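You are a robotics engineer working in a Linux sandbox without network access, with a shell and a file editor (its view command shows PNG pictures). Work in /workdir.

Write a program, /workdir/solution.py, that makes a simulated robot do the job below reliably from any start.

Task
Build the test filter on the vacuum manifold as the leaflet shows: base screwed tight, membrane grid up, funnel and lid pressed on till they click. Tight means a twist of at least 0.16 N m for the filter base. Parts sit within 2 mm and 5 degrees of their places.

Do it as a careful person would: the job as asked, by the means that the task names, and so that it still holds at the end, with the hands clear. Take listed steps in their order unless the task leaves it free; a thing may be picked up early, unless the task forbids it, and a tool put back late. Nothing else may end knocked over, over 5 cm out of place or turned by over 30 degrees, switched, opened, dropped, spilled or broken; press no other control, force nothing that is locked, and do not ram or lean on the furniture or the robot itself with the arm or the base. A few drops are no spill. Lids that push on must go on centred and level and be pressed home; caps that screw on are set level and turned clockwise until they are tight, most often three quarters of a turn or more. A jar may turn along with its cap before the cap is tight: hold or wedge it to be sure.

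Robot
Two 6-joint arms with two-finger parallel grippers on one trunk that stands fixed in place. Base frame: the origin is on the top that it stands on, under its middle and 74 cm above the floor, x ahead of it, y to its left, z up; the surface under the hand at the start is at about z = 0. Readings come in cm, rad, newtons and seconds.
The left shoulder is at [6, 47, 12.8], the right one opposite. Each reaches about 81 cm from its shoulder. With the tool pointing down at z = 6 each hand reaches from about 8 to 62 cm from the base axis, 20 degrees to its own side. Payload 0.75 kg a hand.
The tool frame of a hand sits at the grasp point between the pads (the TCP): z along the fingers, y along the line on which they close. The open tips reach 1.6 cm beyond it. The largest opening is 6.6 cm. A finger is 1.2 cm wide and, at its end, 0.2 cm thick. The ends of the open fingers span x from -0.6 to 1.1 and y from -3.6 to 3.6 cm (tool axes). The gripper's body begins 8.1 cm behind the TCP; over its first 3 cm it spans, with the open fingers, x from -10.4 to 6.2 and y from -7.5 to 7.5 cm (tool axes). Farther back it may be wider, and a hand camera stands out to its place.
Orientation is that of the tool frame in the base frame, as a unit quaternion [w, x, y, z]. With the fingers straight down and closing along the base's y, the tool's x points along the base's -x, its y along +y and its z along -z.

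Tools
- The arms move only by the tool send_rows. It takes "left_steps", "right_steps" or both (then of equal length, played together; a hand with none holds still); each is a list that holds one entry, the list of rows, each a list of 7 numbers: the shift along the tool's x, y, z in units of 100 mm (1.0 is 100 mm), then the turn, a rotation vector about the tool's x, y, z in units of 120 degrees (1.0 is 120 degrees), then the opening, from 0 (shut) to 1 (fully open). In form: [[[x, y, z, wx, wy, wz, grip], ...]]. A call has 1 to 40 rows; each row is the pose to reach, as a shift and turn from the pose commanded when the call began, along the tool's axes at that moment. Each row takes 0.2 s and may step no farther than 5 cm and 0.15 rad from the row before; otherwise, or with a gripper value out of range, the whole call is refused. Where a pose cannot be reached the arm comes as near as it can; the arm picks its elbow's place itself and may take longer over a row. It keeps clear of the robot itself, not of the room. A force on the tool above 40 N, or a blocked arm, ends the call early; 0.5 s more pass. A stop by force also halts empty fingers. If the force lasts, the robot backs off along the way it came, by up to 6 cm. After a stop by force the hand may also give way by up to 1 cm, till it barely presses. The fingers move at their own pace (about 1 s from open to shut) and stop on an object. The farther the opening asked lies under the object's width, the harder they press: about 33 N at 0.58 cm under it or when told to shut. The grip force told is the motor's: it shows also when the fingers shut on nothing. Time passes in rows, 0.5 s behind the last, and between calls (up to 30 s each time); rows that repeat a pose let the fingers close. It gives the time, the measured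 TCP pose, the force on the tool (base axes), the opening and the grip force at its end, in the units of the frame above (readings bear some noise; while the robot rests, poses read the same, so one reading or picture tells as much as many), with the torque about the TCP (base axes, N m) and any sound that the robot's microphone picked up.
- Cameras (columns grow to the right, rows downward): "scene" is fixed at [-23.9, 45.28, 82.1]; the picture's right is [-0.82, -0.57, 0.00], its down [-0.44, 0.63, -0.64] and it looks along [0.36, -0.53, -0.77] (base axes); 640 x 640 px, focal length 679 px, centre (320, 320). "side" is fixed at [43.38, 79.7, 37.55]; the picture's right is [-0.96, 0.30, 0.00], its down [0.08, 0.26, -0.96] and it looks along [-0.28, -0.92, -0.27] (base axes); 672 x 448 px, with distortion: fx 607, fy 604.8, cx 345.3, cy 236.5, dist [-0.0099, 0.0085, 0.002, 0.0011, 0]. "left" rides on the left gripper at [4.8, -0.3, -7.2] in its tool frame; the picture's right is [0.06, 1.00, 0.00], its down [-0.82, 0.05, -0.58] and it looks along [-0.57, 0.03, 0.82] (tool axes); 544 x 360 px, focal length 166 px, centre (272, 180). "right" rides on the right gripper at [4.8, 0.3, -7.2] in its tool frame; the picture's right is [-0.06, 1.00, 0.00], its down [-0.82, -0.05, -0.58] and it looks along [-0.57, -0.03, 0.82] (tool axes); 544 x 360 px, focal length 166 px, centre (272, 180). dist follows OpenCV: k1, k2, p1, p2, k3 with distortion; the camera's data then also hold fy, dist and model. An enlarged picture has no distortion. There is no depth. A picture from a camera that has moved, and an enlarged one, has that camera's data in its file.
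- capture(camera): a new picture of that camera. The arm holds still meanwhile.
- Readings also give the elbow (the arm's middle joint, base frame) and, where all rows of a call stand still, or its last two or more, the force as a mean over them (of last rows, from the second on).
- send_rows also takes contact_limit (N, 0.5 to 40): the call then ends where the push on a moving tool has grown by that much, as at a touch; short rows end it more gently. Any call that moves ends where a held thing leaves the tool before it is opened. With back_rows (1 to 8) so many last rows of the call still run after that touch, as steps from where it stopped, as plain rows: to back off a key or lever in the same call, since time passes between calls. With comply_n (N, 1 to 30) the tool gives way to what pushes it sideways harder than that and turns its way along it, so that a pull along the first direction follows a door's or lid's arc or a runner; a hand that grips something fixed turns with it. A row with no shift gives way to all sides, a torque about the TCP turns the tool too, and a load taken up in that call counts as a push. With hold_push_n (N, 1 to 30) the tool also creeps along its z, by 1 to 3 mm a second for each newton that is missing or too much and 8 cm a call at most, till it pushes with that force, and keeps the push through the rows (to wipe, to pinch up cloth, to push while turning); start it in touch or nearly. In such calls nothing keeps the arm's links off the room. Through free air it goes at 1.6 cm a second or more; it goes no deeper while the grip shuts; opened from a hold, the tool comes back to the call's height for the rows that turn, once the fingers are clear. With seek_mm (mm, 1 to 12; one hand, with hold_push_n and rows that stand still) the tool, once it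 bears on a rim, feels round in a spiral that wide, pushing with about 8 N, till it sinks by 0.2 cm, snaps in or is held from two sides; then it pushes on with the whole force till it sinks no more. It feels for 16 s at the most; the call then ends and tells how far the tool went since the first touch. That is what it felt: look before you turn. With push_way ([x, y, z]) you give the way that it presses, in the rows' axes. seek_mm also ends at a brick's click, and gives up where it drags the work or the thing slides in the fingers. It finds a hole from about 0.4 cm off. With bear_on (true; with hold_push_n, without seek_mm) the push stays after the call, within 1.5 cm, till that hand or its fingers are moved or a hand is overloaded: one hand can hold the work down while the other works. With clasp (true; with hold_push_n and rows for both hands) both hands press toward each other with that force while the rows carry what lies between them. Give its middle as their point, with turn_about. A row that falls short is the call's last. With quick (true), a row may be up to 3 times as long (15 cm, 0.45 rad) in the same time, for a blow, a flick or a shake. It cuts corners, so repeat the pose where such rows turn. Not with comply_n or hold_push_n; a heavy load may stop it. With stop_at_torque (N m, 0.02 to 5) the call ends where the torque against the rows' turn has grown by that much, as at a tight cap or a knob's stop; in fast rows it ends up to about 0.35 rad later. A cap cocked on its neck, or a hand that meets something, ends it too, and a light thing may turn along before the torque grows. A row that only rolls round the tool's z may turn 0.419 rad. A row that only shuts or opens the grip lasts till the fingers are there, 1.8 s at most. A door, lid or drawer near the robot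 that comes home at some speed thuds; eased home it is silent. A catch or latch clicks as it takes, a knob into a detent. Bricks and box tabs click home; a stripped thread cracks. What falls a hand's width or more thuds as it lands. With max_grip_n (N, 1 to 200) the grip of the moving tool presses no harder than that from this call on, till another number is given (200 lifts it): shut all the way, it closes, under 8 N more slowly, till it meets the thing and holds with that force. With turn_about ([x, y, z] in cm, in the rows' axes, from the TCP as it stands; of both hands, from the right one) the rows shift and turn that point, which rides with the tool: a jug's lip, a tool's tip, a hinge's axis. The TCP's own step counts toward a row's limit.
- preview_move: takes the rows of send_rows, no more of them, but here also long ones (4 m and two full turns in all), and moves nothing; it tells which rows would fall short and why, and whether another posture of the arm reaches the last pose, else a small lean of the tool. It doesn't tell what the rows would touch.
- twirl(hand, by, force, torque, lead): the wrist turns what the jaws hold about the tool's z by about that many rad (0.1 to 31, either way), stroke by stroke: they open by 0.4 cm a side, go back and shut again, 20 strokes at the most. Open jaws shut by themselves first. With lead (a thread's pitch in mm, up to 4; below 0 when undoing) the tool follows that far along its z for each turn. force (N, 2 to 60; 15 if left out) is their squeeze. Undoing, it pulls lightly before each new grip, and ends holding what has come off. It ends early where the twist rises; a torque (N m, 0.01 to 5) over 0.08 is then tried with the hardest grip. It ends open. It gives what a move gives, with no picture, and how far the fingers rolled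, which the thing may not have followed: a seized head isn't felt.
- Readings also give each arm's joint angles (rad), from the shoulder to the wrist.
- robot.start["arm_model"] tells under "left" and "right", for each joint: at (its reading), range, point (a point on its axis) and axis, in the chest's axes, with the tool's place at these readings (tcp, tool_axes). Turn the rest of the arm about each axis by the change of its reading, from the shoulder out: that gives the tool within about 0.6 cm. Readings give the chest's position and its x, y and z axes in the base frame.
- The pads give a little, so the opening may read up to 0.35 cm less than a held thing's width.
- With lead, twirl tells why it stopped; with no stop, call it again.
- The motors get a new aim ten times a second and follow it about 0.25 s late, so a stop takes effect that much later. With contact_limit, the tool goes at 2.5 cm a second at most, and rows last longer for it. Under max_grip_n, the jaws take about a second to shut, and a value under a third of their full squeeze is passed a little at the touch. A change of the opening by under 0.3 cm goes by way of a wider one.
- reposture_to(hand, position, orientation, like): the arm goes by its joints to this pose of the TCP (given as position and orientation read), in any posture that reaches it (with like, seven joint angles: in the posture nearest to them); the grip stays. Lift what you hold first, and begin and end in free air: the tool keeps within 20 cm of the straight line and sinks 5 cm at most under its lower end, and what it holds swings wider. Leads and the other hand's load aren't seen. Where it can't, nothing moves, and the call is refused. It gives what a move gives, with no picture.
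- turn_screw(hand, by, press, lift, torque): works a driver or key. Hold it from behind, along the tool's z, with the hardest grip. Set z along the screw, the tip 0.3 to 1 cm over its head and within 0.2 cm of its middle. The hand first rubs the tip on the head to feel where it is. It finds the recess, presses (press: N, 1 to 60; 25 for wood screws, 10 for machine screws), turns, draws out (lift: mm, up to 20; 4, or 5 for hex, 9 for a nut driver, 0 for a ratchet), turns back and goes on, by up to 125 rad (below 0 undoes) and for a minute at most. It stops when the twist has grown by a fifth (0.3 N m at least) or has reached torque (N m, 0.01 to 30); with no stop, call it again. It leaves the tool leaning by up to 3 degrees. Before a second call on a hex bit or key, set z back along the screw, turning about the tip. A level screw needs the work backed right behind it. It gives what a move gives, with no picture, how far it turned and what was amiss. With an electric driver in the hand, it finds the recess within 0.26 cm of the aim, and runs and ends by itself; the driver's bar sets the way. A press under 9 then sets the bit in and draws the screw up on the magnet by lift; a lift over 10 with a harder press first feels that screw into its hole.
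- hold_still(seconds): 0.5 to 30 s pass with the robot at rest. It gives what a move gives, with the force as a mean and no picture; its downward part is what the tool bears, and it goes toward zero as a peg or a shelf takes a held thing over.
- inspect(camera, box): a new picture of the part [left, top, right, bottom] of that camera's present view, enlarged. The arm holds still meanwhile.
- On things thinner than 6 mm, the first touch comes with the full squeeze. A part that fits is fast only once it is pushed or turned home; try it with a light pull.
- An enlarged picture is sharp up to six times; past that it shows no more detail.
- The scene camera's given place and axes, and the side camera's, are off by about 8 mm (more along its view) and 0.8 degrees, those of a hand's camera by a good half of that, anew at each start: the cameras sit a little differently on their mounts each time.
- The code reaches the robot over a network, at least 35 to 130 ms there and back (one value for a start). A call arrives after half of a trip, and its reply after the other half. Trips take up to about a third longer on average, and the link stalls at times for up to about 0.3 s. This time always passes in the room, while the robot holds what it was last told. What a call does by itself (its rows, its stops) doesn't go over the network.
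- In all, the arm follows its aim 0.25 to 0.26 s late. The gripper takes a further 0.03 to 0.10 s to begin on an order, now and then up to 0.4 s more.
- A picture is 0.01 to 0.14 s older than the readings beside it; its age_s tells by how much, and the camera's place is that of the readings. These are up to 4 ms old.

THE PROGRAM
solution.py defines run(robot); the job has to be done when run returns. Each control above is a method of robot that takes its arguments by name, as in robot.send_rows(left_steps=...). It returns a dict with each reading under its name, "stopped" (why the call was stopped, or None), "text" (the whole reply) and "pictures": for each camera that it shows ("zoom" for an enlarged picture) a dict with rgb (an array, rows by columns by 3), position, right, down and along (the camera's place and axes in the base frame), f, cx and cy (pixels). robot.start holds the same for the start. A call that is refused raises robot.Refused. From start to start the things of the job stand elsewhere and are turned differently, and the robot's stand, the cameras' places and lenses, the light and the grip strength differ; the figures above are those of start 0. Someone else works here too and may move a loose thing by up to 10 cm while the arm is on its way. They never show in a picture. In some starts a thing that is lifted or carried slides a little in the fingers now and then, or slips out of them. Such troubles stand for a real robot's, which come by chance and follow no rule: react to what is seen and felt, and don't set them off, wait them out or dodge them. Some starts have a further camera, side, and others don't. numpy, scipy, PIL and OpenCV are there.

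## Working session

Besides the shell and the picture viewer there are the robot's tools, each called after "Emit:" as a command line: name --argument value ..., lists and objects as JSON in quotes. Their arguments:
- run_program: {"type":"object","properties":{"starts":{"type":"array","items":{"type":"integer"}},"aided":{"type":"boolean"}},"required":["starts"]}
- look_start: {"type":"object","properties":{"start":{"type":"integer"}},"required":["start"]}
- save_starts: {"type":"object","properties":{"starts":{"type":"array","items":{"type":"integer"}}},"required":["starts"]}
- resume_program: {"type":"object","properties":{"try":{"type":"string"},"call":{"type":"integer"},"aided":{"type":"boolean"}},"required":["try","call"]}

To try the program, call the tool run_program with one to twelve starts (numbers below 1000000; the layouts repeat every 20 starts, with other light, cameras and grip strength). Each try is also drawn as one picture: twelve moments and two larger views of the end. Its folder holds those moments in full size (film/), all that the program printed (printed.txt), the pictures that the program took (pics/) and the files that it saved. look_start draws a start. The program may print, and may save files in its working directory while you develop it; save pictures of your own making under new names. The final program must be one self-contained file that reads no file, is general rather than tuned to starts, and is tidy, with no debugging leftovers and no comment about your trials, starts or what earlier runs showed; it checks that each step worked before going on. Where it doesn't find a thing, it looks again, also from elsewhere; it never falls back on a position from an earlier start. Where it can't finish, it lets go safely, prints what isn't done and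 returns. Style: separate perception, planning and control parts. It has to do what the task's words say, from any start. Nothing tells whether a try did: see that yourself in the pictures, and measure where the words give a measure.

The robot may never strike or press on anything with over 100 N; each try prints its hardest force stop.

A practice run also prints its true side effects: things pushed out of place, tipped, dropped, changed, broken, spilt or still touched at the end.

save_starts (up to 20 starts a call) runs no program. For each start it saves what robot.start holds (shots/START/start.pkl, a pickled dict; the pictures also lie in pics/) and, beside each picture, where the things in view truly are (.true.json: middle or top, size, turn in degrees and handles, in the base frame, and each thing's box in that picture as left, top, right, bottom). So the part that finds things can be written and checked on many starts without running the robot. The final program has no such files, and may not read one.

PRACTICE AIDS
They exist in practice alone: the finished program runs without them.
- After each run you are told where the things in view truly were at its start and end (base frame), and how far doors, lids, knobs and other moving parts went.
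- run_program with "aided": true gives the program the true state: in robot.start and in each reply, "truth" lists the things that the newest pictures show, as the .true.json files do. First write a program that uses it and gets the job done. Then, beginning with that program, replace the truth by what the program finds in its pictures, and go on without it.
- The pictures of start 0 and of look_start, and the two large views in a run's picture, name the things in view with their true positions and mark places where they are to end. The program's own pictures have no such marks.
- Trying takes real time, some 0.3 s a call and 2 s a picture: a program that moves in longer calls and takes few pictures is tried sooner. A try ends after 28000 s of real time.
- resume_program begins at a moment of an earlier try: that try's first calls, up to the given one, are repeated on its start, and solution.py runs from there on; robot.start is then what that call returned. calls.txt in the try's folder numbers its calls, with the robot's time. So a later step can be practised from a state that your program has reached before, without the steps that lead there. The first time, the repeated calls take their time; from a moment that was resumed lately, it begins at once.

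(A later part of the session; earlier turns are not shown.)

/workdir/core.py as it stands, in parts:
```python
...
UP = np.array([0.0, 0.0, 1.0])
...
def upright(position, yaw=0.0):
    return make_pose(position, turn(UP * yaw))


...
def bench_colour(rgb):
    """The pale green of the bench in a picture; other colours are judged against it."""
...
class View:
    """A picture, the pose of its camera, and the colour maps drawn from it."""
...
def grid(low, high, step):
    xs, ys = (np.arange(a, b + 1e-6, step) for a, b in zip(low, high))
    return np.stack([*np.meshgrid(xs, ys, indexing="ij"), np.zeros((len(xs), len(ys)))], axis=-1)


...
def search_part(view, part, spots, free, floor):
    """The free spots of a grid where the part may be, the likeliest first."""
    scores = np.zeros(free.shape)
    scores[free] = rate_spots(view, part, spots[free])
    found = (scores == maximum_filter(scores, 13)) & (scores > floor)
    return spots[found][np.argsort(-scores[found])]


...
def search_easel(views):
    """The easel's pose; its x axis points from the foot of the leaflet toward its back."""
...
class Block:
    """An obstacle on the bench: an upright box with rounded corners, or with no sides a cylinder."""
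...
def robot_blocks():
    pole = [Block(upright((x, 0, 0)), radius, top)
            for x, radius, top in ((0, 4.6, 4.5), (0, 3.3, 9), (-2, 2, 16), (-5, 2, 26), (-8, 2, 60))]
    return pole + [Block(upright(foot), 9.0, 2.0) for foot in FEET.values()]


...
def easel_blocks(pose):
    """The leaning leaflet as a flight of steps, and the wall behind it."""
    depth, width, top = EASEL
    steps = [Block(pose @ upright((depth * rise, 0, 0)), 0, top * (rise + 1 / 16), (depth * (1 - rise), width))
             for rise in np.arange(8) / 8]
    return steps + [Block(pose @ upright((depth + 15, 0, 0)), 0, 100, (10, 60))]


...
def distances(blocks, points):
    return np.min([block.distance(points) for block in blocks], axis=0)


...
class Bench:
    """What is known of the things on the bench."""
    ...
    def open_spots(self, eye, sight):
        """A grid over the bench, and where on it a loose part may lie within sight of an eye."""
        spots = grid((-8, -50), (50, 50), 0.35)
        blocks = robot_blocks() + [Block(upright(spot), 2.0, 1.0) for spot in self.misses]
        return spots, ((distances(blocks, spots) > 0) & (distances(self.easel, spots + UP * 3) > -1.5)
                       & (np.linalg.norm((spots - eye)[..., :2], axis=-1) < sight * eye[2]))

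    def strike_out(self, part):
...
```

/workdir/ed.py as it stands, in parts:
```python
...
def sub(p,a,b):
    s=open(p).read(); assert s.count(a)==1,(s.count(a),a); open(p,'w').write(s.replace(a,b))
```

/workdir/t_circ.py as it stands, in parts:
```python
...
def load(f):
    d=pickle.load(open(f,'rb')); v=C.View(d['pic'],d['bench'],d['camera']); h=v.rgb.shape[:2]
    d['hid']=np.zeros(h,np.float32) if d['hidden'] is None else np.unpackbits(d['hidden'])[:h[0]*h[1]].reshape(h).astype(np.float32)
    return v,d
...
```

```bash
cd /workdir && cat src/f_arm.py; cat exp13.py; cat exp16.py; cat exp12.py; cat hooks.py; cat mk.sh
```

```text
# ======================================================================================
# Control: the cameras and the arms
# ======================================================================================


class Trouble(Exception):
    """A step has not worked."""


class Link:
    """Passes calls on to the robot, and counts the snap fits that are heard to be fast."""

    def __init__(self, robot):
        self.robot, self.start = robot, robot.start
        self.clicks = self.snaps = 0

    def call(self, name, **arguments):
        try:
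            reply = getattr(self.robot, name)(**arguments)
        except self.robot.Refused as refusal:
            raise Trouble(f"the robot has refused a call ({refusal})") from refusal
        for sound in re.findall("snap|click|pop", " ".join(re.findall("heard:.*", reply["text"]))):
            self.clicks += sound != "pop"
            self.snaps = max(self.snaps - 1, 0) if sound == "pop" else self.snaps + 1
        return reply


class Eye:
    """A camera, and the pose of what carries it."""
    sight = 2.0             # how far aside its measures can be trusted, in heights of the camera

    def __init__(self, link, name, pose=np.eye(4)):
        picture = link.start["pictures"][name]
        self.link, self.name, self.pose = link, name, pose
        self.mount = inverse(pose) @ camera_pose(picture)       # where the robot says it sits on its carrier
        self.camera = self.mount                                # where it has been measured to sit
        self.bench = bench_colour(picture["rgb"])
        self.first = View(picture, self.bench)

    def look(self, points=None):
        """A view in the base frame, enlarged about the points if any are given."""
        if points is None:
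            picture = self.link.call("capture", camera=self.name)["pictures"][self.name]
        else:
            pixels = self.first.project(apply(self.first.camera @ inverse(self.pose @ self.camera), points))
            box = zoom_box(pixels, self.first.size)
            picture = self.link.call("inspect", camera=self.name, box=box)["pictures"]["zoom"]
        self.pose = camera_pose(picture) @ inverse(self.mount)
        return View(picture, self.bench, self.pose @ self.camera)

    def fingers(self):
        return []

    def measure_part(self, part, guess, shift, tilt, search):
        view = self.look(apply(guess, part_body(part, 0.5 + 0.7 * search)))
        seen_through = part is FUNNEL and reach_down(part, guess, self.pose) > 0
        hidden = cover(view, [] if seen_through else self.fingers())
        fallen = part.drums and tilt_of(guess) > 0.5
        fit = fit_shape(view, lambda eye: solid_contours(part, eye) if fallen else rim_contours(part.rims, eye),
                        guess, shift, tilt, search, hidden)
        if part is DISC:        # its empty recess in the base has the same outline
            fit.support *= 1 - view.share("orange", apply(fit.pose, round_body([(1.2, DISC.height)]))).mean()
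        return fit

    def track(self, part, pose):
        """The pose of a part that has just been seen at about that one."""
        fit = self.measure_part(part, pose, 0.5, 0.03, 0.6)
        if fit.support < 0.45:
            raise Trouble("it is not seen clearly")
        return fit.pose

    def identify(self, part, spot, any_way_up=False):
        """The part's pose, if a close look shows it at that spot."""
        fit = self.measure_part(part, upright(spot), (1.5, 1.5, 0.3), 0.05, 1.0)
        if any_way_up and part.lies and fit.support < 0.8:
            view = self.look(spot + part_body(part, 3.5))
            other = fit_any_way_up(view, part, spot, cover(view, self.fingers()))
            fit = other if tilt_of(other.pose) > 0.5 and other.support > 0.6 else fit
        if fit.support < 0.5 or fit.count < 30:
            return None
        if part is DISC and self.identify(RING, spot) is not None:      # the membrane has the same outline
            return None
        return fit.pose


class Arm(Eye):
    """An arm with the camera on its gripper. All poses are as this arm reads them."""
    sight = 1.2

    def __init__(self, link, hand):
        self.hand, self.opening = hand, 1.0
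        self.note(link.start)
        super().__init__(link, hand, self.pose)
        self.home = pointing_down(FEET[hand] * (0, 0.9, 0) + (21, 0, 30), 0)

    def note(self, reply):
        w, *xyz = reply[f"{self.hand}_orientation"]
        self.pose = make_pose(reply[f"{self.hand}_position"], Rotation.from_quat([*xyz, w]).as_matrix())
        self.width, self.elbow = reply[f"{self.hand}_width"], np.array(reply[f"{self.hand}_elbow"])
        self.force = np.array(reply[f"{self.hand}_ft_force"])
        return reply

    # ---- moving -----------------------------------------------------------------------

    def steps(self, path, origin):
        rows, last = [], np.zeros(3)
        for leg in (inverse(origin) @ pose for pose in path):
            vector = turn_vector(leg[:3, :3])
            if np.linalg.norm(vector - last) > np.pi:       # more than half a turn from the origin
                vector *= 1 - 2 * np.pi / np.linalg.norm(vector)
            rows.append([*leg[:3, 3] / 10, *vector / (2 * np.pi / 3), self.opening])
            last = vector
        return {f"{self.hand}_steps": [np.array(rows).tolist()]}

    def send(self, path, origin, **options):
        return self.note(self.link.call("send_rows", **self.steps(path, origin), **options))

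    def preview(self, route):
        """What the robot has against a route; nothing if it is in reach."""
        path = fill_in([self.pose] + route, 8.0, 0.5)
        text = self.link.call("preview_move", **self.steps(path, self.pose))["text"]
        return text if "fall short" in text else ""

    def follow(self, route, stride=3.0, **options):
        """Moves along straight legs through these poses."""
        path = [self.pose] + fill_in([self.pose] + route, stride)
        for first in range(0, len(path) - 1, 40):
            reply = self.send(path[first + 1:first + 41], path[first], **options)
            if reply["stopped"]:
                raise Trouble(reply["stopped"])

    def settle(self, goal, across, along, stride=0.5, slack=3.5):
        """Creeps to a pose, against the joints' friction, till the readings agree with it.

        It rises or sinks in short strides, and sinks only while it is in line with the goal. It
        gives up where it bears or pulls on something, or trails the way down by more than the slack.
        """
        start, asked = self.pose[2, 3], 0.0
        for _ in range(14 + int(abs(goal[2, 3] - start) / stride)):
            error = offset(self.pose, goal)
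            if aside(self.pose, goal) < across and abs(error[2]) < along and np.linalg.norm(error[3:]) < 0.02:
                return
            step = error * (0.8, 0.8, 0.8, 0.4, 0.4, 0.7)
            in_line = aside(self.pose, goal) < across + 0.12
            step[2] = np.clip(step[2], -stride * in_line, stride * (1.0 if in_line else 0.5))
            asked += step[2]
            if self.pose[2, 3] - start - asked > slack or -np.sign(asked) * self.force[2] > 18:
                return
            self.follow([make_pose(self.pose[:3, 3] + step[:3], turn(step[3:]) @ self.pose[:3, :3])], 1.0)

    def guide(self, aim, gaps, across):
        """Comes down to each of these heights over a goal that aim() measures anew; gives the goal."""
        goal = aim()
        for gap in gaps:
            for _ in range(3):
                self.settle(over(goal, self.pose, gap), across + 0.03 * gap, 0.12 + 0.1 * gap)
                if self.pose[2, 3] - goal[2, 3] > gap + 1.0:
                    raise Trouble("something is in the way")
                goal = aim()
                if aside(self.pose, over(goal, self.pose, gap)) < 2 * across + 0.03 * gap:
                    break
        return goal

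    def grip(self, width):
        self.opening = float(np.clip(width / OPENING, 0, 1))
        self.send([self.pose] * 3, self.pose)

    def push(self, force, path=None, **options):
        """Bears straight down with that force: on the spot, or along a path that begins where the tool is."""
        path = path or [self.pose] * 7
        self.send(path, path[0], hold_push_n=force, push_way=(-self.pose[2, :3]).tolist(), **options)

    def ease_off(self):
        """Takes the push off what the tool bears on."""
        for _ in range(3):
            if self.force[2] > 7:
                self.follow([raised(self.pose, 0.3)])

    def swing(self, angle):
        """Swings the tool down about a point of the upper arm.

        That loads shoulder and elbow as a force from straight below does, and leaves the wrist
        slack, so that what the fingers press on is not shoved sideways.
        """
        pivot = make_pose(0.6 * (FEET[self.hand] + UP * SHOULDER) + 0.4 * self.elbow)
        axis = turn(UP * bearing(self.hand, self.pose[:3, 3]))[:, 1]
        angles = np.linspace(0, angle, int(abs(angle) / 0.02) + 2)[1:]
        self.send([pivot @ make_pose(rotation=turn(axis * a)) @ inverse(pivot) @ self.pose for a in angles], self.pose)

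    def roll(self, angle, pace, **options):
        """Turns clockwise about the tool's own axis, by that pace a row; tells whether it has been stopped."""
        angles = np.linspace(0, angle, int(abs(angle) / pace) + 2)[1:]
        path = [self.pose @ make_pose(rotation=turn((0, 0, angle))) for angle in angles]
        return bool(self.send(path, self.pose, **options)["stopped"])

    # ---- looking ----------------------------------------------------------------------

    def fingers(self):
        return [apply(self.pose, body) for body in finger_bodies(self.width)]

    def looks_down(self, pose):
        """Whether the camera has a useful view of the bench with the tool in that pose."""
        return (pose @ self.camera)[2, 2] < -0.25

    def calibrate(self):
        """Measures where the camera sits from how it sees the open fingertips."""
        self.bench = bench_colour(self.look().rgb)
        view = self.look(apply(self.pose, [(x, y, z) for x in (-1, 2) for y in (-5, 5) for z in (-1, 2.5)]))
        fit = fit_shape(view, lambda eye: finger_contours(self.width), self.pose, 0.8, 0.008, 1.5)
        if fit.support > 0.8:
            self.camera = inverse(fit.pose) @ view.camera
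        return fit.support > 0.8

    def measure_manifold(self, guess, built, tilt, search, load=None):
        """Fits the manifold's plate; then tilts that pose till the parts built on it fit as well."""
        view = self.look(apply(guess, rectangle(*PLATE[:2] + 1 + 0.6 * search, PLATE[2], 2)))
        carried = [apply(load.pose, part_body(load.part))] if load else []
        hidden = cover(view, self.fingers() + carried + [apply(guess, body) for body in manifold_bodies(built)])
        fit = fit_shape(view, lambda eye: plate_contours(), guess, (2, 2, 0.5), tilt, search, hidden)
        if built:
            hidden = cover(view, self.fingers() + ([] if load and load.part is FUNNEL else carried))
            stack = refine_shape(view, lambda eye: stack_contours(built, eye), fit.pose, 0.01, 0.02,
                                 view.focal / 14, hidden)
            fit.pose = stack.pose if stack.count > 12 else fit.pose
        return fit


import sys; sys.path.insert(0,"/workdir")
import dev
class _R:
    def __init__(s,r):
        s._r=r; s.Refused=r.Refused; st=dict(r.hold_still(seconds=0.5)); st['pictures']={}
        for c in('left','right','scene'): st['pictures'][c]=r.capture(camera=c)['pictures'][c]
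        s.start=st
    def __getattr__(s,n): return getattr(s._r,n)
def _resume(robot,built):
    job=Job(_R(robot)); b=job.bench; b.loose=[p for p in PARTS if p not in built]
    for arm in job.arms.values():
        arm.follow([raised(arm.pose,max(24-arm.pose[2,3],0.1))]); arm.follow([arm.home]); arm.follow([pointing_down(arm.home[:3,3]+(8,0,-3),0)])
    loc=job.locate; job.locate=lambda part: part in built or loc(part)
    job.prepare(); b.built=list(built)
    return job
def _run(robot):
    job=_resume(robot,PARTS[:2]); job.bench.tried=[np.eye(4)]
    job.persist(job.install,RING); print('installed')
def run(robot):
    try: _run(robot)
    except Exception as e: print('CRASH',repr(e)); import traceback; traceback.print_exc(file=dev.OUT)

import sys; sys.path.insert(0,"/workdir")
import dev
def _true(job,part):
    job.scene.look(); return np.array([*dev.TRUTH[part.name.split()[-1]]['centre'][:2],0.])
def _stage(job,part,rng):
    """practice only: shove a flat part up to the pole's foot"""
    b=job.bench; job.persist(job.take,part); arm=job.load.arm; blocks=b.blocks(part); side=np.sign(FEET[arm.hand][1]); n=0
    for trial in range(200):
        a=side*rng.uniform(0.1,1.5); target=turn(UP*a)@(part.radius+rng.uniform(3.4,4.2),0,0)
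        if distances(blocks[7:],target)<part.radius+0.2: continue
        strokes=clearing_strokes(part,upright(target),bearing(arm.hand,target),blocks)
        if not strokes: continue
        s=strokes[0]; d=(s[-1][:3,3]-s[0][:3,3])/6; spot=target+6.5*d
        stances=stance_choices(arm.hand,upright(spot),[job.load.hold],blocks)[:3]
        if not stances or room_beside(part,upright(spot),blocks)<0.8: continue
        n+=1
        if n>6: break
        st=job.go_over(arm,part,upright(spot),stances)
        if not st: continue
        down=tool_pose(upright(spot),*st)
        arm.settle(raised(down,1.2),.3,.3,.8); arm.settle(raised(down,-1.5),.3,.1,.3,1.1); arm.ease_off()
        b.loose.append(part); b.poses[part]=job.load.pose; job.release(); arm.follow([raised(arm.pose,3)])
        job.travel(arm,raised(make_pose(2*d)@s[-1],5)); job.survey(arm,part); seen=b.poses[part][:3,3]
        true=np.array([*dev.TRUTH[part.name.split()[-1]]['centre'][:2],0.]); way=target-true; run=np.linalg.norm(way); d=-way/run
        h=np.arctan2(d[1],d[0]); tool=upright((0,0,0),h)@stroking_tool(h,yaw_of(arm.pose),0.5)
        behind=np.sqrt(part.radius**2-1.2**2)+0.2
        p0=make_pose(seen+(behind+1.2)*d+UP*0.55)@tool; p1=make_pose(-(run+1.2)*d)@p0
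        dev.pr('STAGE',target,'true',true,'seen',seen,'run',run)
        arm.grip(2.4); arm.follow([raised(p0,3)],1.0); arm.settle(p0,0.15,0.12)
        try:
            for k in np.linspace(0,1,8)[1:]: arm.settle(blend(p0,p1,k),0.2,0.15)
        except Trouble as t: dev.pr('stage trouble',t)
        arm.follow([make_pose(d*1.5)@arm.pose],0.5); arm.follow([make_pose(d*1+UP*7)@arm.pose],1.0)
        arm.grip(OPENING); arm.look(); job.clear_away(); del b.poses[part]
        return _true(job,part)
    return None
_mc=Job.move_clear; MOVES=[0]
def _m(self,part):
    MOVES[0]+=1; return _mc(self,part)
Job.move_clear=_m
def _run(robot):
    job = Job(robot); job.prepare(); rng = np.random.default_rng(int(abs(robot.start['pictures']['scene']['position'][0])*100))
    for part in PARTS[:3]:
        if part in (DISC,RING):
            for k in range(2):
                try: where=_stage(job,part,rng)
                except Trouble as t: print('(staging)',t); job.recover(part); continue
                if where is None: print('(not staged)'); continue
                MOVES[0]=0; job.bench.tried=[np.eye(4)]*(k==0 and rng.random()<0.75); c=dev.CALL[0]; dev.pr('STAGED',where); t=len(job.bench.tried)
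                print('>>',part.name,where[:2].round(1),end=' '); job.persist(job.take,part); print('r %.1f'%np.linalg.norm(where),'tried',t,'moves',MOVES[0],'calls',dev.CALL[0]-c)
        if part is RING: job.let_go(); break
        job.persist(job.install,part); job.bench.built.append(part); job.bench.stops=[]
def run(robot):
    try: _run(robot)
    except Exception as e: print('CRASH',repr(e)); import traceback; traceback.print_exc(file=dev.OUT)

import sys; sys.path.insert(0,"/workdir")
import dev
def _topple(job,rng):
    part=FUNNEL
    for k in range(3):
        job.persist(job.take, part); arm=job.load.arm
        spots=[s for s in grid((14,-28),(30,28),1.0).reshape(-1,3) if spare_reach(arm.hand, part, s) > 10]
        spots.sort(key=lambda s:-distances(job.bench.blocks(part), s)); spot=spots[rng.integers(8)]
        p=pointing_down(spot + UP * 9.5, bearing(arm.hand, spot)+np.pi/2*rng.choice([-1,1])); job.travel(arm, raised(p,3))
        arm.follow([p @ make_pose(rotation=turn((0, -0.95, 0)))]); arm.follow([raised(arm.pose,-2.5)])
        arm.grip(OPENING); arm.follow([raised(arm.pose,6)]); arm.follow([raised(p,10)]); job.recover(part)
        for j in range(3):
            try:
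                if not job.load: job.pick_up(part)
                break
            except Trouble as t: print('(toppled)',t); job.recover(part)
        if job.load and lean(job.load.hold)>0.7: return
    raise Trouble('harness')
def _lay(job, kind, rng):
    b=job.bench; _topple(job,rng)
    arm=job.load.arm; blocks=b.blocks(FUNNEL)+[Block(upright(f),11.0,2.0) for f in FEET.values()]; side=np.sign(FEET[arm.hand][1]); n=0
    for trial in range(300):
        if kind=='foot': a=-side*rng.uniform(0.3,1.5); c=FEET[arm.hand]; r0=20
        elif kind=='pole': a=side*rng.uniform(0,1.5); c=np.zeros(3); r0=12
        else: a=rng.uniform(-np.pi,np.pi); c=b.site[:3,3]*(1,1,0); r0=rng.uniform(11,15)
        d=np.array([np.cos(a),np.sin(a),0]); spot=c+r0*d
        pose=upright(spot,a+rng.uniform(-.3,.3)+rng.choice([-1,1])*np.pi/2)@lying(FUNNEL,np.pi/2)
        if room_beside(pose,blocks)<1.5 or spot[0]<2 or distances(blocks,spot+4.5*d)<2 or spare_reach(arm.hand,FUNNEL,spot+5*d)<4: continue
        run=next(s for s in np.arange(0,30,.2) if room_beside(make_pose(-s*d)@pose,blocks)<0)
        if run<2 or run>8: continue
        tool=upright((0,0,0),a)@make_pose(rotation=turn((0,0.2,0)))@pointing_down(UP*TIP,np.pi*(np.cos(a-bearing(arm.hand,spot))<0))
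        p0,p1=make_pose(spot+4.8*d+UP*2.4)@tool,make_pose(spot+(3.6-run)*d+UP*2.4)@tool
        if clearances(blocks,[p0,p1],gripper_points(0.5)).min()<0.8: continue
        stances=stance_choices(arm.hand,pose,[job.load.hold],blocks)[:2]
        if not stances: continue
        n+=1
        if n>8: break
        if not job.find_route(arm,raised(p0,12),[p0,p1],2): continue
        st=job.go_over(arm,FUNNEL,pose,stances)
        if st:
            down=tool_pose(pose,*st); dev.pr('LAY',kind,spot,run)
            arm.settle(raised(down,1.2),.3,.3,.8); arm.settle(raised(down,-1.5),.3,.1,.3,1.1); arm.ease_off()
            b.loose.append(FUNNEL); b.poses[FUNNEL]=job.load.pose; job.release(); arm.follow([raised(arm.pose,3)])
            job.travel(arm,raised(p0,7)); arm.grip(0); arm.follow([p0],1.0)
            try: arm.follow([p1],0.25,contact_limit=18)
            except Trouble: pass
            arm.follow([make_pose(d*1+UP*8)@arm.pose],1.0)
            arm.grip(OPENING); job.clear_away(); del b.poses[FUNNEL]; job.scene.look()
            return True
    job.put_down(); return None
_roll=Job.roll_clear; ROLLS=[0]
def _r(self):
    ROLLS[0]+=1; return _roll(self)
Job.roll_clear=_r
def _run(robot):
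    """practice only: roll the funnel against an obstacle, then get a level hold again"""
    job = Job(robot); job.prepare(); rng = np.random.default_rng(int(abs(robot.start['pictures']['scene']['position'][0])*100))
    for part in PARTS[:3]:
        job.persist(job.install,part); job.bench.built.append(part); job.bench.stops=[]
    for kind in ('foot', rng.choice(['pole','manifold']), 'foot'):
        try:
            got=_lay(job,kind,rng); fell=dev.tr(FUNNEL); c=dev.CALL[0]; ROLLS[0]=0
            if got is None: print('not laid',kind); continue
        except Trouble as t:
            print('HARNESS',kind,t); job.recover(FUNNEL); continue
        try:
            job.persist(job.take, FUNNEL)
            print('retaken',kind,fell,'rolls',ROLLS[0],'calls',dev.CALL[0]-c); job.bench.stops=[]
        except Trouble as t:
            print('FAILED',kind,fell,t,dev.tr(FUNNEL)); break
    job.finish()

def run(robot):
    try: _run(robot)
    except Exception as e: print('CRASH',repr(e)); import traceback; traceback.print_exc(file=dev.OUT)


import sys; sys.path.insert(0,'/workdir')
import dev; dev.hook(globals())
#!/bin/bash
cd /workdir; cat src/[a-y]_*.py > core.py; cat core.py "$@" > solution.py; python3 -m py_compile solution.py
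```

```bash
cd /workdir && cat t_mask.py; grep -n "def search_part" -A32 src/d_fit.py; cat ed.py lg
```

```text
import glob,pickle,json,numpy as np,core
from core import *
rb=core.robot_blocks
for d in sorted(glob.glob('shots/*'),key=lambda d:int(d.split('/')[1])):
    st=pickle.load(open(d+'/start.pkl','rb')); p=st['pictures']['scene']; v=View(p,bench_colour(p['rgb']))
    tf=glob.glob(d+'/**/*scene*.true.json',recursive=True)[0]; T=json.load(open(tf)); T=T if isinstance(T,list) else T.get('things',T)
    out=[]
    for part in (DISC,FUNNEL):
        t=[t for t in T if t['name']==part.name]
        if not t: out.append('-'); continue
        c=np.array(t[0]['centre'][:2])
        for cut in(0,1):
            core.robot_blocks=lambda:rb()[cut:]
            b=Bench(); b.easel=easel_blocks(search_easel([v])) if cut==0 and part is DISC else e; e=b.easel
            spots,free=b.open_spots(v.camera[:3,3],2.0); s=search_part(v,part,spots,free,0.05)
            k=np.nonzero(np.linalg.norm(s[:,:2]-c,axis=1)<3.5)[0]; near=np.nonzero(np.linalg.norm(s[:6,:2],axis=1)<6)[0]
            out.append(f"{k[0] if len(k) else None}/{near.tolist()}")
    print(d,*out,sep='\t')
A,B,C,D,E,F,G=['/workdir/src/'+n+'.py' for n in 'a_base b_shapes c_view d_fit e_plan f_arm g_job'.split()]
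def sub(p,a,b):
    s=open(p).read(); assert s.count(a)==1,(s.count(a),a); open(p,'w').write(s.replace(a,b))
#!/bin/bash
# brief log: ./lg runs/NNN_startS [extra-regex]
grep -aE "=====|!!!|PLACED|heard|STOP|END|put_down|twirl|${2:-zzzz}" $1/log.txt | cut -c1-${W:-170}
```

```bash
cd /workdir && python3 - <<'E'
from ed import *
sub(E,'''        """A grid over the bench, and where on it a loose part may lie within sight of an eye."""
        spots = grid((-8, -50), (50, 50), 0.35)
        blocks = robot_blocks() + [Block(upright(spot), 2.0, 1.0) for spot in self.misses]
        return spots, ((distances(blocks, spots) > 0) & (distances(self.easel, spots + UP * 3) > -1.5)
                       & (np.linalg.norm((spots - eye)[..., :2], axis=-1) < sight * eye[2]))
''','''        """A grid over the bench, and where on it a loose part may seem to lie within sight of an eye."""
        spots = grid((-8, -50), (50, 50), 0.35)
        free = np.minimum(distances(robot_blocks(), spots), distances(self.easel, spots + UP * 3)) > -1.5
        for miss in self.misses:
            free &= np.linalg.norm(spots - miss, axis=-1) > 2.0
        return spots, free & (np.linalg.norm((spots - eye)[..., :2], axis=-1) < sight * eye[2])
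''')
E
./mk.sh && cat > t_mask2.py <<'E'
import glob,pickle,json,numpy as np,core,final_v4 as old
for d in sorted(glob.glob('shots/*'),key=lambda d:int(d.split('/')[1])):
    st=pickle.load(open(d+'/start.pkl','rb')); p=st['pictures']['scene']
    tf=glob.glob(d+'/**/*scene*.true.json',recursive=True)[0]; T=json.load(open(tf)); T=T if isinstance(T,list) else T.get('things',T)
    out=[]
    for m in (old,core):
        v=m.View(p,m.bench_colour(p['rgb'])); b=m.Bench(); b.easel=m.easel_blocks(m.search_easel([v])); spots,free=b.open_spots(v.camera[:3,3],2.0); o=[]
        for part in m.PARTS:
            t=[t for t in T if t['name']==part.name]
            if not t: o.append('-'); continue
            c=np.array(t[0]['centre'][:2]); s=m.search_part(v,part,spots,free,0.05)
            k=np.nonzero(np.linalg.norm(s[:,:2]-c,axis=1)<3.5)[0] if len(s) else []
            o.append(f"{k[0] if len(k) else None}")
        out.append(' '.join(o))
    print(d,*out,sep='\t')
E
python3 t_mask2.py; grep -n "def search_part" -A32 src/*.py; ./mk.sh exp13.py hooks.py
```

```text
shots/0	0 0 0 0 0	0 0 0 0 0
shots/1	0 0 0 0 0	0 0 0 0 0
shots/2	None 0 None 0 0	None 0 None 0 0
shots/3	0 0 0 0 0	0 0 0 0 0
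shots/4	0 5 0 0 0	0 5 0 0 0
shots/5	0 0 0 None 0	0 0 0 None 0
shots/6	0 0 0 0 0	0 0 0 0 0
shots/7	0 2 0 0 0	0 2 0 0 0
shots/8	0 0 0 0 0	0 0 0 0 0
shots/9	0 0 0 0 0	0 0 0 0 0
shots/10	0 0 0 0 0	0 0 0 0 0
shots/11	0 0 0 0 0	0 0 0 0 0
shots/12	0 0 0 0 0	0 0 0 0 0
shots/13	0 2 0 0 0	0 2 0 0 0
shots/14	0 0 0 0 0	0 0 0 0 0
shots/15	0 0 0 0 0	0 0 0 0 0
shots/16	0 2 0 None 0	0 2 0 None 0
shots/17	0 0 0 0 0	0 0 0 0 0
shots/18	0 0 0 0 0	0 0 0 0 0
shots/19	0 2 0 None None	0 2 0 None None
src/c_view.py:129:def search_part(view, part, spots, free, floor):
src/c_view.py-130-    """The free spots of a grid where the part may be, the likeliest first."""
src/c_view.py-131-    scores = np.zeros(free.shape)
src/c_view.py-132-    scores[free] = rate_spots(view, part, spots[free])
src/c_view.py-133-    found = (scores == maximum_filter(scores, 13)) & (scores > floor)
src/c_view.py-134-    return spots[found][np.argsort(-scores[found])]
src/c_view.py-135-
src/c_view.py-136-
src/c_view.py-137-def rectangle(half_length, half_width, height, count):
src/c_view.py-138-    along, across = np.linspace(-1, 1, 2 * count), np.linspace(-1, 1, count)
src/c_view.py-139-    points = [(half_length * a, half_width * s, height) for a in along for s in (-1, 1)]
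src/c_view.py-140-    return np.array(points + [(half_length * s, half_width * a, height) for a in across for s in (-1, 1)])
src/c_view.py-141-
src/c_view.py-142-
src/c_view.py-143-def search_shape(score, low, high, yaws, step):
src/c_view.py-144-    """The best (score, pose) of an upright shape over a region: a coarse pass, then a fine one."""
src/c_view.py-145-    for _ in range(2):
src/c_view.py-146-        spots = grid(low, high, step)
src/c_view.py-147-        scores = np.array([score(lambda points: spots[..., None, :] + points @ turn(UP * yaw).T)
src/c_view.py-148-                           for yaw in yaws])
src/c_view.py-149-        k, i, j = np.unravel_index(scores.argmax(), scores.shape)
src/c_view.py-150-        best = scores.max(), upright(spots[i, j], yaws[k])
src/c_view.py-151-        low, high = spots[i, j, :2] - 1.5 * step, spots[i, j, :2] + 1.5 * step
src/c_view.py-152-        yaws, step = yaws[k] + np.linspace(-1, 1, 9) * (yaws[1] - yaws[0]), step / 4
src/c_view.py-153-    return best
src/c_view.py-154-
src/c_view.py-155-
src/c_view.py-156-def search_manifold(view):
src/c_view.py-157-    inner = rectangle(PLATE[0] - 0.7, PLATE[1] - 0.7, PLATE[2], 6)
src/c_view.py-158-    outer = rectangle(PLATE[0] + 0.9, PLATE[1] + 0.9, PLATE[2] / 2, 6)
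src/c_view.py-159-
src/c_view.py-160-    def score(placed):
src/c_view.py-161-        steel = view.share("steel", placed(inner))
```

Emit:
resume_program --try "057_start355" --call 443 --aided true

```text
start 355: the program ran to its end; ended at 875 s after 395 calls; force stops 0; side effects: none; picture: runs/064_start355/film.png
truly, at the start (base frame, cm): support disc middle [19.9, 12.5, 0.5], turned 85.0 degrees; membrane ring middle [9.0, -8.5, 0.5], turned -27.0 degrees; filter base middle [17.2, -22.2, 1.8], turned 120.0 degrees; filter funnel middle [0.4, 29.7, 3.8], turned -39.0 degrees; vented lid middle [8.9, 12.8, 1.3], turned -94.0 degrees; leaflet middle [43.3, 7.0, 13.3], turned -79.0 degrees
truly, at the end (base frame, cm): support disc middle [18.0, -5.0, 11.2], turned 36.0 degrees; membrane ring middle [5.0, -3.8, 0.5], turned -25.0 degrees; filter base middle [18.0, -5.0, 9.3], turned 53.0 degrees; filter funnel middle [0.4, 29.7, 3.8], turned -39.0 degrees; vented lid middle [8.9, 12.8, 1.3], turned -94.0 degrees; leaflet middle [43.3, 7.0, 13.3], turned -79.0 degrees
membrane ring: neither arm gets at it
membrane ring: neither arm gets at it
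membrane ring: neither arm gets at it
membrane ring: neither arm gets at it
membrane ring: neither arm gets at it
membrane ring: it was not found on the bench
membrane ring: neither arm gets at it
membrane ring: neither arm gets at it
membrane ring: neither arm gets at it
CRASH Trouble('the membrane ring could not be fitted')
```

```bash
cd /workdir && cp final_v4.py solution.py; cat dev.py | head -120; head -c 7000 runs/064_start355/log.txt | cut -c1-200
```

```text
"""dev-only hooks: logs every call and saves every fit with an overlay"""
import pickle, cv2, numpy as np, os, sys, time
np.set_printoptions(precision=2, suppress=True, linewidth=170)
OUT=open('log.txt','a'); N=[0]; CALL=[0]; TRUTH={}
def pr(*a): print(f'[{CALL[0]}]',*a,file=OUT,flush=True)
def tr(part):
    t=TRUTH.get(part.name.split()[-1]); return '' if t is None else f"T{t['centre'][:2]} z{t['foot_top_z'][0]} tilt{t['tilt']} yaw{t['yaw']}"
KEYS=('position','orientation','ft_force','mean force','ft_torque','width','grip_force','joint angles','elbow')
LIMIT=[2500]
class Abort(Exception): pass
class Spy:
    def __init__(s,r): s._r=r; s.start=r.start; s.Refused=r.Refused; s._t(r.start)
    def _t(s,r):
        for t in r.get('truth') or []: TRUTH[t['name'].split()[-1]]=t
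    def __getattr__(s,n):
        def f(**k):
            if CALL[0]>LIMIT[0]: raise Abort()
            r=getattr(s._r,n)(**k); CALL[0]+=1; s._t(r)
            ex=[l for l in r['text'].split('\n') if not l.startswith(('time','chest','left joints','right joints','every row','stops so far','stopped')) and not l.split(':')[0].endswith(KEYS)]
            o={a:b for a,b in k.items() if 'steps' not in a and a not in('contact_limit','push_way')}
            if n=='preview_move':
                if ex: pr('preview',ex[0][22:330])
            elif n in('inspect','capture'):
                if 'heard' in r['text']: pr(n,[l for l in ex if 'heard' in l])
            else:
                h='left' if 'left_steps' in k or k.get('hand')=='left' else 'right'
                if ex or r['stopped'] or o: pr('CALL',n if n!='send_rows' else '',o or '',('STOP '+r['stopped']) if r['stopped'] else '',[e[:120] for e in ex] or '',*[r.get(f'{h}_{x}','') for x in('position','ft_force','ft_torque','width')])
                else: pr('      .',h[0],len(k[h+'_steps'][0]),*[r.get(f'{h}_{x}','') for x in('position','ft_force','ft_torque','width')])
            return r
        return f
def overlay(G,view,cs,F,hidden):
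    img=cv2.resize(view.rgb[:,:,::-1],None,fx=2,fy=2,interpolation=cv2.INTER_CUBIC)
    for c in cs:
        U=view.project(G['apply'](F.pose,c.points)); H=view.sample(hidden,U) if hidden is not None else 0*U[:,0]
        for u,h in zip(U,H):
            if np.all(abs(u)<1e4): cv2.circle(img,tuple(int(x) for x in np.round(((u+0.5)*2-0.5)*16)),36,(255,255,0) if h>.5 else (0,0,255),-1,cv2.LINE_AA,4)
    cv2.putText(img,f"{F.support:.2f} {F.count} t{np.degrees(G['tilt_of'](F.pose)):.0f}",(5,90),0,1.5,(0,255,255),3); return img
def hook(G):
    fit=G['fit_shape']
    def fit_shape(view,shape,guess,shift,tilt,search=0.0,hidden=None,**k):
        F=fit(view,shape,guess,shift,tilt,search,hidden,**k); N[0]+=1; fr=sys._getframe(1); part=fr.f_locals.get('part')
        what=part.name.split()[-1] if part else fr.f_code.co_name.split('_')[-1]
        name=f'f{N[0]:03d}_{what}_{fr.f_back.f_code.co_name}'
        img=overlay(G,view,shape(G['apply'](G['inverse'](F.pose),view.camera[:3,3])),F,hidden); cv2.imwrite(name+'.jpg',img,[cv2.IMWRITE_JPEG_QUALITY,80])
        arm=fr.f_locals.get('self')
        if os.environ.get("PK"): pickle.dump(dict(pic=view.picture,bench=view.bench,camera=view.camera,guess=guess,pose=F.pose,hidden=None if hidden is None else np.packbits(hidden>.5),args=(shift,tilt,search),truth=dict(TRUTH),call=CALL[0],support=F.support,tool=getattr(arm,'pose',None),hand=getattr(arm,'name',None),width=getattr(arm,'width',None)),open(name+'.pk','wb'))
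        pr('  ',name,f'sup {F.support:.2f} n {F.count}','pos',F.pose[:3,3],'d',F.pose[:3,3]-guess[:3,3],'tilt',np.degrees(G['turn_between'](G['UP'],F.pose[:3,2]))[:2].round(1),tr(part) if part else '')
        return F
    G['fit_shape']=fit_shape
    anyw=G['fit_any_way_up']
    def fit_any(view,part,spot,hidden):
        F=anyw(view,part,spot,hidden); N[0]+=1; name=f'f{N[0]:03d}_{part.name.split()[-1]}_any'
        img=overlay(G,view,G['solid_contours'](part,G['apply'](G['inverse'](F.pose),view.camera[:3,3])),F,hidden); cv2.imwrite(name+'.jpg',img,[cv2.IMWRITE_JPEG_QUALITY,80])
        if os.environ.get("PK"): pickle.dump(dict(pic=view.picture,bench=view.bench,camera=view.camera,spot=spot,pose=F.pose,hidden=np.packbits(hidden>.5),truth=dict(TRUTH),call=CALL[0],support=F.support),open(name+'.pk','wb'))
        pr('  ',name,f'sup {F.support:.2f} n {F.count}','mid',G['apply'](F.pose,G['UP']*part.height/2),'tilt %.0f'%np.degrees(G['tilt_of'](F.pose)),tr(part)); return F
    G['fit_any_way_up']=fit_any
    init=G['View'].__init__
    def vinit(s,picture,bench,camera=None): init(s,picture,bench,camera); s.picture=picture; s.bench=bench
    G['View'].__init__=vinit
    def wrap(cls,name,after=None,before=None):
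        f=getattr(G.get(cls),name,None)
        if f is None: return
        def g(s,*a,**k):
            c=CALL[0]
            if before: before(s,*a,**k)
            try: r=f(s,*a,**k)
            except G['Trouble'] as t:
                if not getattr(t,'seen',0): t.seen=1; pr('!!!',name,t)
                raise
            if after: after(s,r,CALL[0]-c,*a,**k)
            return r
        setattr(G[cls],name,g)
    deg=lambda P:np.degrees(P[:2,2]).round(1)
    wrap('Arm','settle',lambda s,r,n,goal,*a,**k:pr('   settle',n,'err mm',(G['offset'](goal,s.pose)[:3]*10).round(1),'deg %.1f'%np.degrees(np.linalg.norm(G['offset'](goal,s.pose)[3:]))))
    cur=[None]
    def begin(s,p): cur[0]=p; pr('=====',p.name,tr(p))
    wrap('Job','install',before=begin)
    wrap('Job','go_over',lambda s,r,n,arm,part,spot,*a:pr('over',arm.hand,spot[:3,3],r and 'yaw %.0f lean %.0f'%(np.degrees(r[0]),np.degrees(G['lean'](r[1]))),n,'calls'))
    wrap('Job','measure_hold',lambda s,r,n,*a,**k:pr('   hold',G['inverse'](s.load.hold)[:3,3],deg(G['inverse'](s.load.hold)),s.load.arm.width))
    wrap('Job','misfit',lambda s,r,n,*a:pr('misfit',r[:3,3],deg(r),tr(s.load.part)))
    def placed(s,r,n,part):
        m=None if r is None else G['inverse'](s.bench.seat(part))@r
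        pr('PLACED',*(['none'] if m is None else [m[:3,3],deg(m)]),'snaps',s.link.snaps,tr(part))
    wrap('Job','find_on_stack',placed)
    wrap('Job','survey',lambda s,r,n,eye,*a,**k:pr('seen',eye.name,r,n,{p.name.split()[-1]:x[:2,3].round(1).tolist() for p,x in s.bench.poses.items()}))
    wrap('Job','prepare',lambda s,r,n:pr('SITE',s.bench.site[:2,3],s.bench.manifold[:2,3],'shift',(s.scene.camera-s.scene.mount)[:2,3]))
    for n in('move_clear','regrip','stroke','put_down','set_on','recover','grasp','release','press_lid','refasten_funnel','finish'): wrap('Job',n,before=lambda s,*a,n=n,**k:pr(n))
    run=G['run']
    def run2(robot):
        t=time.time(); c=time.process_time()
        try: run(Spy(robot))
        except Abort: print('DEV ABORT')
        finally: pr('END real %.0f cpu %.0f'%(time.time()-t,time.process_time()-c))
    G['run']=run2
[1] CALL hold_still {'seconds': 0.5}   [7.94, -7.65, 10.68] [0.6, 1.2, -5.0] [0.19, -0.02, 0.04] 6.58
[5]       . l 1 [20.7, 42.98, 30.31] [0.4, -0.9, -1.8] [-0.06, -0.26, 0.08] 6.59
[6]       . l 1 [20.78, 42.27, 30.05] [-2.2, 2.3, -5.6] [-0.12, -0.19, -0.05] 6.59
[7]       . l 3 [28.69, 42.22, 27.02] [-5.9, 1.1, -4.8] [-0.01, 0.24, 0.0] 6.59
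[8]       . r 5 [7.74, -7.86, 23.74] [0.7, 1.0, -4.0] [0.14, 0.06, 0.01] 6.58
[9]       . r 13 [21.19, -42.65, 30.13] [2.1, 0.5, -5.9] [-0.02, -0.21, -0.04] 6.58
[10]       . r 3 [28.31, -42.16, 27.3] [-5.3, 0.1, -4.3] [0.01, 0.21, -0.04] 6.58
[11]       . l 2 [25.19, 42.1, 30.51] [1.1, 0.6, -3.8] [-0.1, -0.2, -0.06] 6.59
[12]       . l 5 [20.54, 30.28, 30.39] [-3.2, 5.0, -5.1] [0.16, 0.24, -0.03] 6.59
[14]    f001_calibrate_prepare sup 1.00 n 96 pos [19.96 29.68 30.24] d [-0.6  -0.5  -0.14] tilt [-171.4   52.9] 
[15]       . l 5 [21.57, 41.86, 29.82] [5.7, -1.7, 4.6] [-0.01, -0.24, 0.03] 6.59
[16]       . r 2 [24.88, -42.16, 30.73] [2.3, -0.2, -4.4] [0.13, -0.12, 0.04] 6.58
[17]       . r 5 [20.58, -29.94, 30.54] [-3.7, -4.1, -5.2] [-0.13, 0.18, 0.04] 6.58
[19]    f002_calibrate_prepare sup 1.00 n 96 pos [ 20.13 -29.76  31.14] d [-0.41  0.08  0.58] tilt [ 25.3 177.1] 
[20]       . r 5 [21.51, -41.85, 29.88] [5.2, 1.5, 4.9] [-0.02, -0.2, -0.04] 6.58
[23]       . r 14 [18.01, -6.19, 20.97] [-1.8, -10.1, -4.8] [0.18, -0.02, 0.03] 6.58
[25]    f003_manifold_find_manifold sup 0.86 n 124 pos [16.52 -3.05  0.21] d [-0.28  0.15  0.21] tilt [3.1 0.8] 
[26] seen right False 1 {}
[28]    f004_ring_identify sup 0.73 n 115 pos [ 3.99 -2.69 -0.08] d [-0.26  0.06 -0.08] tilt [0.7 0.3] T[5.0, -3.8] z0.0 tilt0 yaw-25.0
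[29]    f005_funnel_identify sup 0.61 n 131 pos [-0.18 30.64 -0.02] d [-0.23 -0.56 -0.02] tilt [0.4 0.2] T[0.4, 29.7] z0.0 tilt0 yaw-39.0
[30]    f006_lid_identify sup 1.00 n 138 pos [ 8.03 13.66  0.05] d [-0.07 -0.04  0.05] tilt [0.1 0.2] T[8.9, 12.8] z0.0 tilt0 yaw-94.0
[30] seen scene True 4 {'ring': [4.0, -2.7], 'funnel': [-0.2, 30.6], 'lid': [8.0, 13.7]}
[30] SITE [16.82 -4.18] [16.52 -3.05] shift [-0.18  1.62]
[30] ===== membrane ring T[5.0, -3.8] z0.0 tilt0 yaw-25.0
[32]    f007_ring_identify sup 0.73 n 115 pos [ 3.99 -2.7  -0.08] d [-0.26  0.05 -0.08] tilt [0.7 0.3] T[5.0, -3.8] z0.0 tilt0 yaw-25.0
[33]    f008_funnel_identify sup 0.64 n 138 pos [-0.17 30.67 -0.05] d [-0.22 -0.53 -0.05] tilt [0.4 0.2] T[0.4, 29.7] z0.0 tilt0 yaw-39.0
[34]    f009_lid_identify sup 1.00 n 138 pos [ 8.03 13.66  0.04] d [-0.07 -0.04  0.04] tilt [0.1 0.2] T[8.9, 12.8] z0.0 tilt0 yaw-94.0
[34] seen scene True 4 {'ring': [4.0, -2.7], 'funnel': [-0.2, 30.7], 'lid': [8.0, 13.7]}
[34] move_clear
[36]       . r 22 [5.93, -9.95, 7.93] [-0.1, 1.3, 3.4] [-0.12, 0.02, 0.1] 6.58
[37]       . r 3 [5.92, -9.94, 7.77] [0.6, 1.1, 4.4] [-0.16, 0.05, 0.14] 6.58
[38] seen right False 1 {'ring': [4.0, -2.7], 'funnel': [-0.2, 30.7], 'lid': [8.0, 13.7]}
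[39]       . r 3 [5.93, -9.97, 7.73] [1.0, -0.8, 3.8] [-0.13, 0.06, 0.14] 6.58
[39] over right [ 3.99 -2.7  -0.08] None 0 calls
[40]       . l 3 [21.39, 42.0, 29.73] [2.3, -1.6, 0.4] [0.03, -0.05, 0.04] 6.59
[42]       . r 22 [20.79, -42.39, 29.76] [-4.2, -1.2, -6.5] [0.02, -0.19, 0.0] 6.58
[43] preview hort: row 11, 12 (row 11: the arm would meet the robot's body; short by 3.7 cm and 0.0 rad; another posture of the arm reaches the last pose)
[44] preview hort: row 12, 13 (row 12: the arm would meet the robot's body; short by 3.7 cm and 0.0 rad; another posture of the arm reaches the last pose)
[45] preview hort: row 12, 13 (row 12: the arm would meet the robot's body; short by 3.7 cm and 0.0 rad; another posture of the arm reaches the last pose)
[46] preview hort: row 11, 12 (row 11: the arm would meet the robot's body; short by 3.7 cm and 0.0 rad; another posture of the arm reaches the last pose)
[47] preview hort: row 12, 13 (row 12: the arm would meet the robot's body; short by 3.7 cm and 0.0 rad; another posture of the arm reaches the last pose)
[48] preview hort: row 12, 13 (row 12: the arm would meet the robot's body; short by 3.7 cm and 0.0 rad; another posture of the arm reaches the last pose)
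[49] preview hort: row 11, 12 (row 11: the arm would meet the robot's body; short by 3.7 cm and 0.0 rad; another posture of the arm reaches the last pose)
[50] preview hort: row 12, 13 (row 12: the arm would meet the robot's body; short by 3.7 cm and 0.0 rad; another posture of the arm reaches the last pose)
[50] over left [ 3.99 -2.7  -0.08] None 10 calls
[51]       . r 3 [20.81, -42.4, 29.81] [-4.1, -1.0, -5.3] [0.03, -0.18, -0.01] 6.58
[51] over right [ 3.99 -2.7  -0.08] None 0 calls
[52]       . l 3 [21.37, 42.01, 29.75] [1.4, -1.0, 0.9] [0.02, -0.02, 0.02] 6.59
[52] over left [ 3.99 -2.7  -0.08] None 0 calls
[52] move_clear
[54]       . r 22 [6.35, -10.16, 7.88] [0.6, 0.2, 5.8] [-0.15, 0.06, 0.12] 6.58
[55]       . r 3 [6.33, -10.21, 7.73] [1.2, -0.6, 3.7] [-0.14, 0.03, 0.17] 6.58
[56] seen right False 1 {'ring': [4.0, -2.7], 'funnel': [-0.2, 30.7], 'lid': [8.0, 13.7]}
[56] !!! install neither arm gets at it
[56] recover
[57]       . r 3 [6.33, -10.24, 7.69] [0.1, -0.3, 4.5] [-0.14, 0.07, 0.12] 6.58
[58]       . r 1 [6.36, -10.44, 7.5] [-0.1, -1.7, -2.6] [0.15, -0.04, -0.17] 6.58
[59]       . r 1 [6.33, -10.58, 7.44] [0.3, 0.9, -5.7] [0.14, -0.08, -0.08] 6.58
[60]       . r 1 [6.3, -10.42, 7.68] [0.3, 0.9, -5.8] [0.01, 0.0, -0.02] 6.58
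[61]       . r 1 [6.28, -10.22, 8.21] [-1.4, 1.7, -6.4] [0.13, -0.14, -0.06] 6.58
[62]       . r 1 [6.31, -10.26, 8.68] [-1.1, 1.1, -6.9] [0.14, -0.07, -0.16] 6.58
[63]       . r 1 [6.33, -10.29, 9.18] [-0.1, 1.7, -7.0] [0.13, -0.01, -0.09] 6.58
[64]       . r 1 [6.37, -10.16, 9.65] [-1.4, 2.3, -6.3] [0.17, -0.06, -0.09] 6.58
[65]       . r 1 [6.37, -10.19, 10.13] [0.5, 1.6, -6.2] [0.2, -0.05, -0.11] 6.58
[65]    settle 8 err mm [ 0.4  0.5 -5.6] deg 0.0
[66]       . r 2 [6.28, -10.23, 13.12] [-0.5, 1.2, -7.3] [0.15, 0.01, -0.06] 6.58
[68]    f010_ring_identify sup 0.59 n 92 pos [ 4.65 -2.08  1.29] d [ 0.05 -1.78  1.29] tilt [ 3.4 -1.1] T[5.0, -3.8] z0.0 tilt0 yaw-25.0
[68] seen right True 2 {'funnel': [-0.2, 30.7], 'lid': [8.0, 13.7], 'ring': [4.6, -2.1]}
[68] ===== membrane ring T[5.0, -3.8] z0.0 tilt0 yaw-25.0
[70]    f011_funnel_identify sup 0.59 n 127 pos [-0.17 30.64 -0.03] d [-0.22 -0.56 -0.03] tilt [0.4 0.1] T[0.4, 29.7] z0.0 tilt0 yaw-39.0
[71]    f012_lid_identify sup 0.96 n 133 pos [ 8.03 13.66  0.05] d [-0.07 -0.04  0.05] tilt [-0.   0.2] T[8.9, 12.8] z0.0 tilt0 yaw-94.0
[71] seen scene False 3 {'funnel': [-0.2, 30.6], 'lid': [8.0, 13.7], 'ring': [4.6, -2.1]}
[72]       . r 3 [6.3, -10.16, 13.28] [1.2, 3.3, -5.6] [0.14, -0.01, -0.08] 6.58
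[72] over right [ 4.65 -2.08  1.29] None 0 calls
[73]       . l 3 [21.34, 42.05, 29.8] [0.7, 0.3, 0.6] [0.0, -0.04, 0.02] 6.59
[75]       . r 21 [20.73, -42.63, 29.93] [-4.3, -0.5, -7.2] [-0.02, -0.21, -0.05] 6.58
[76] preview hort: row 10, 11 (row 10: the arm would meet the robot's body; short by 2.5 cm and 0.0 rad; another posture of
```

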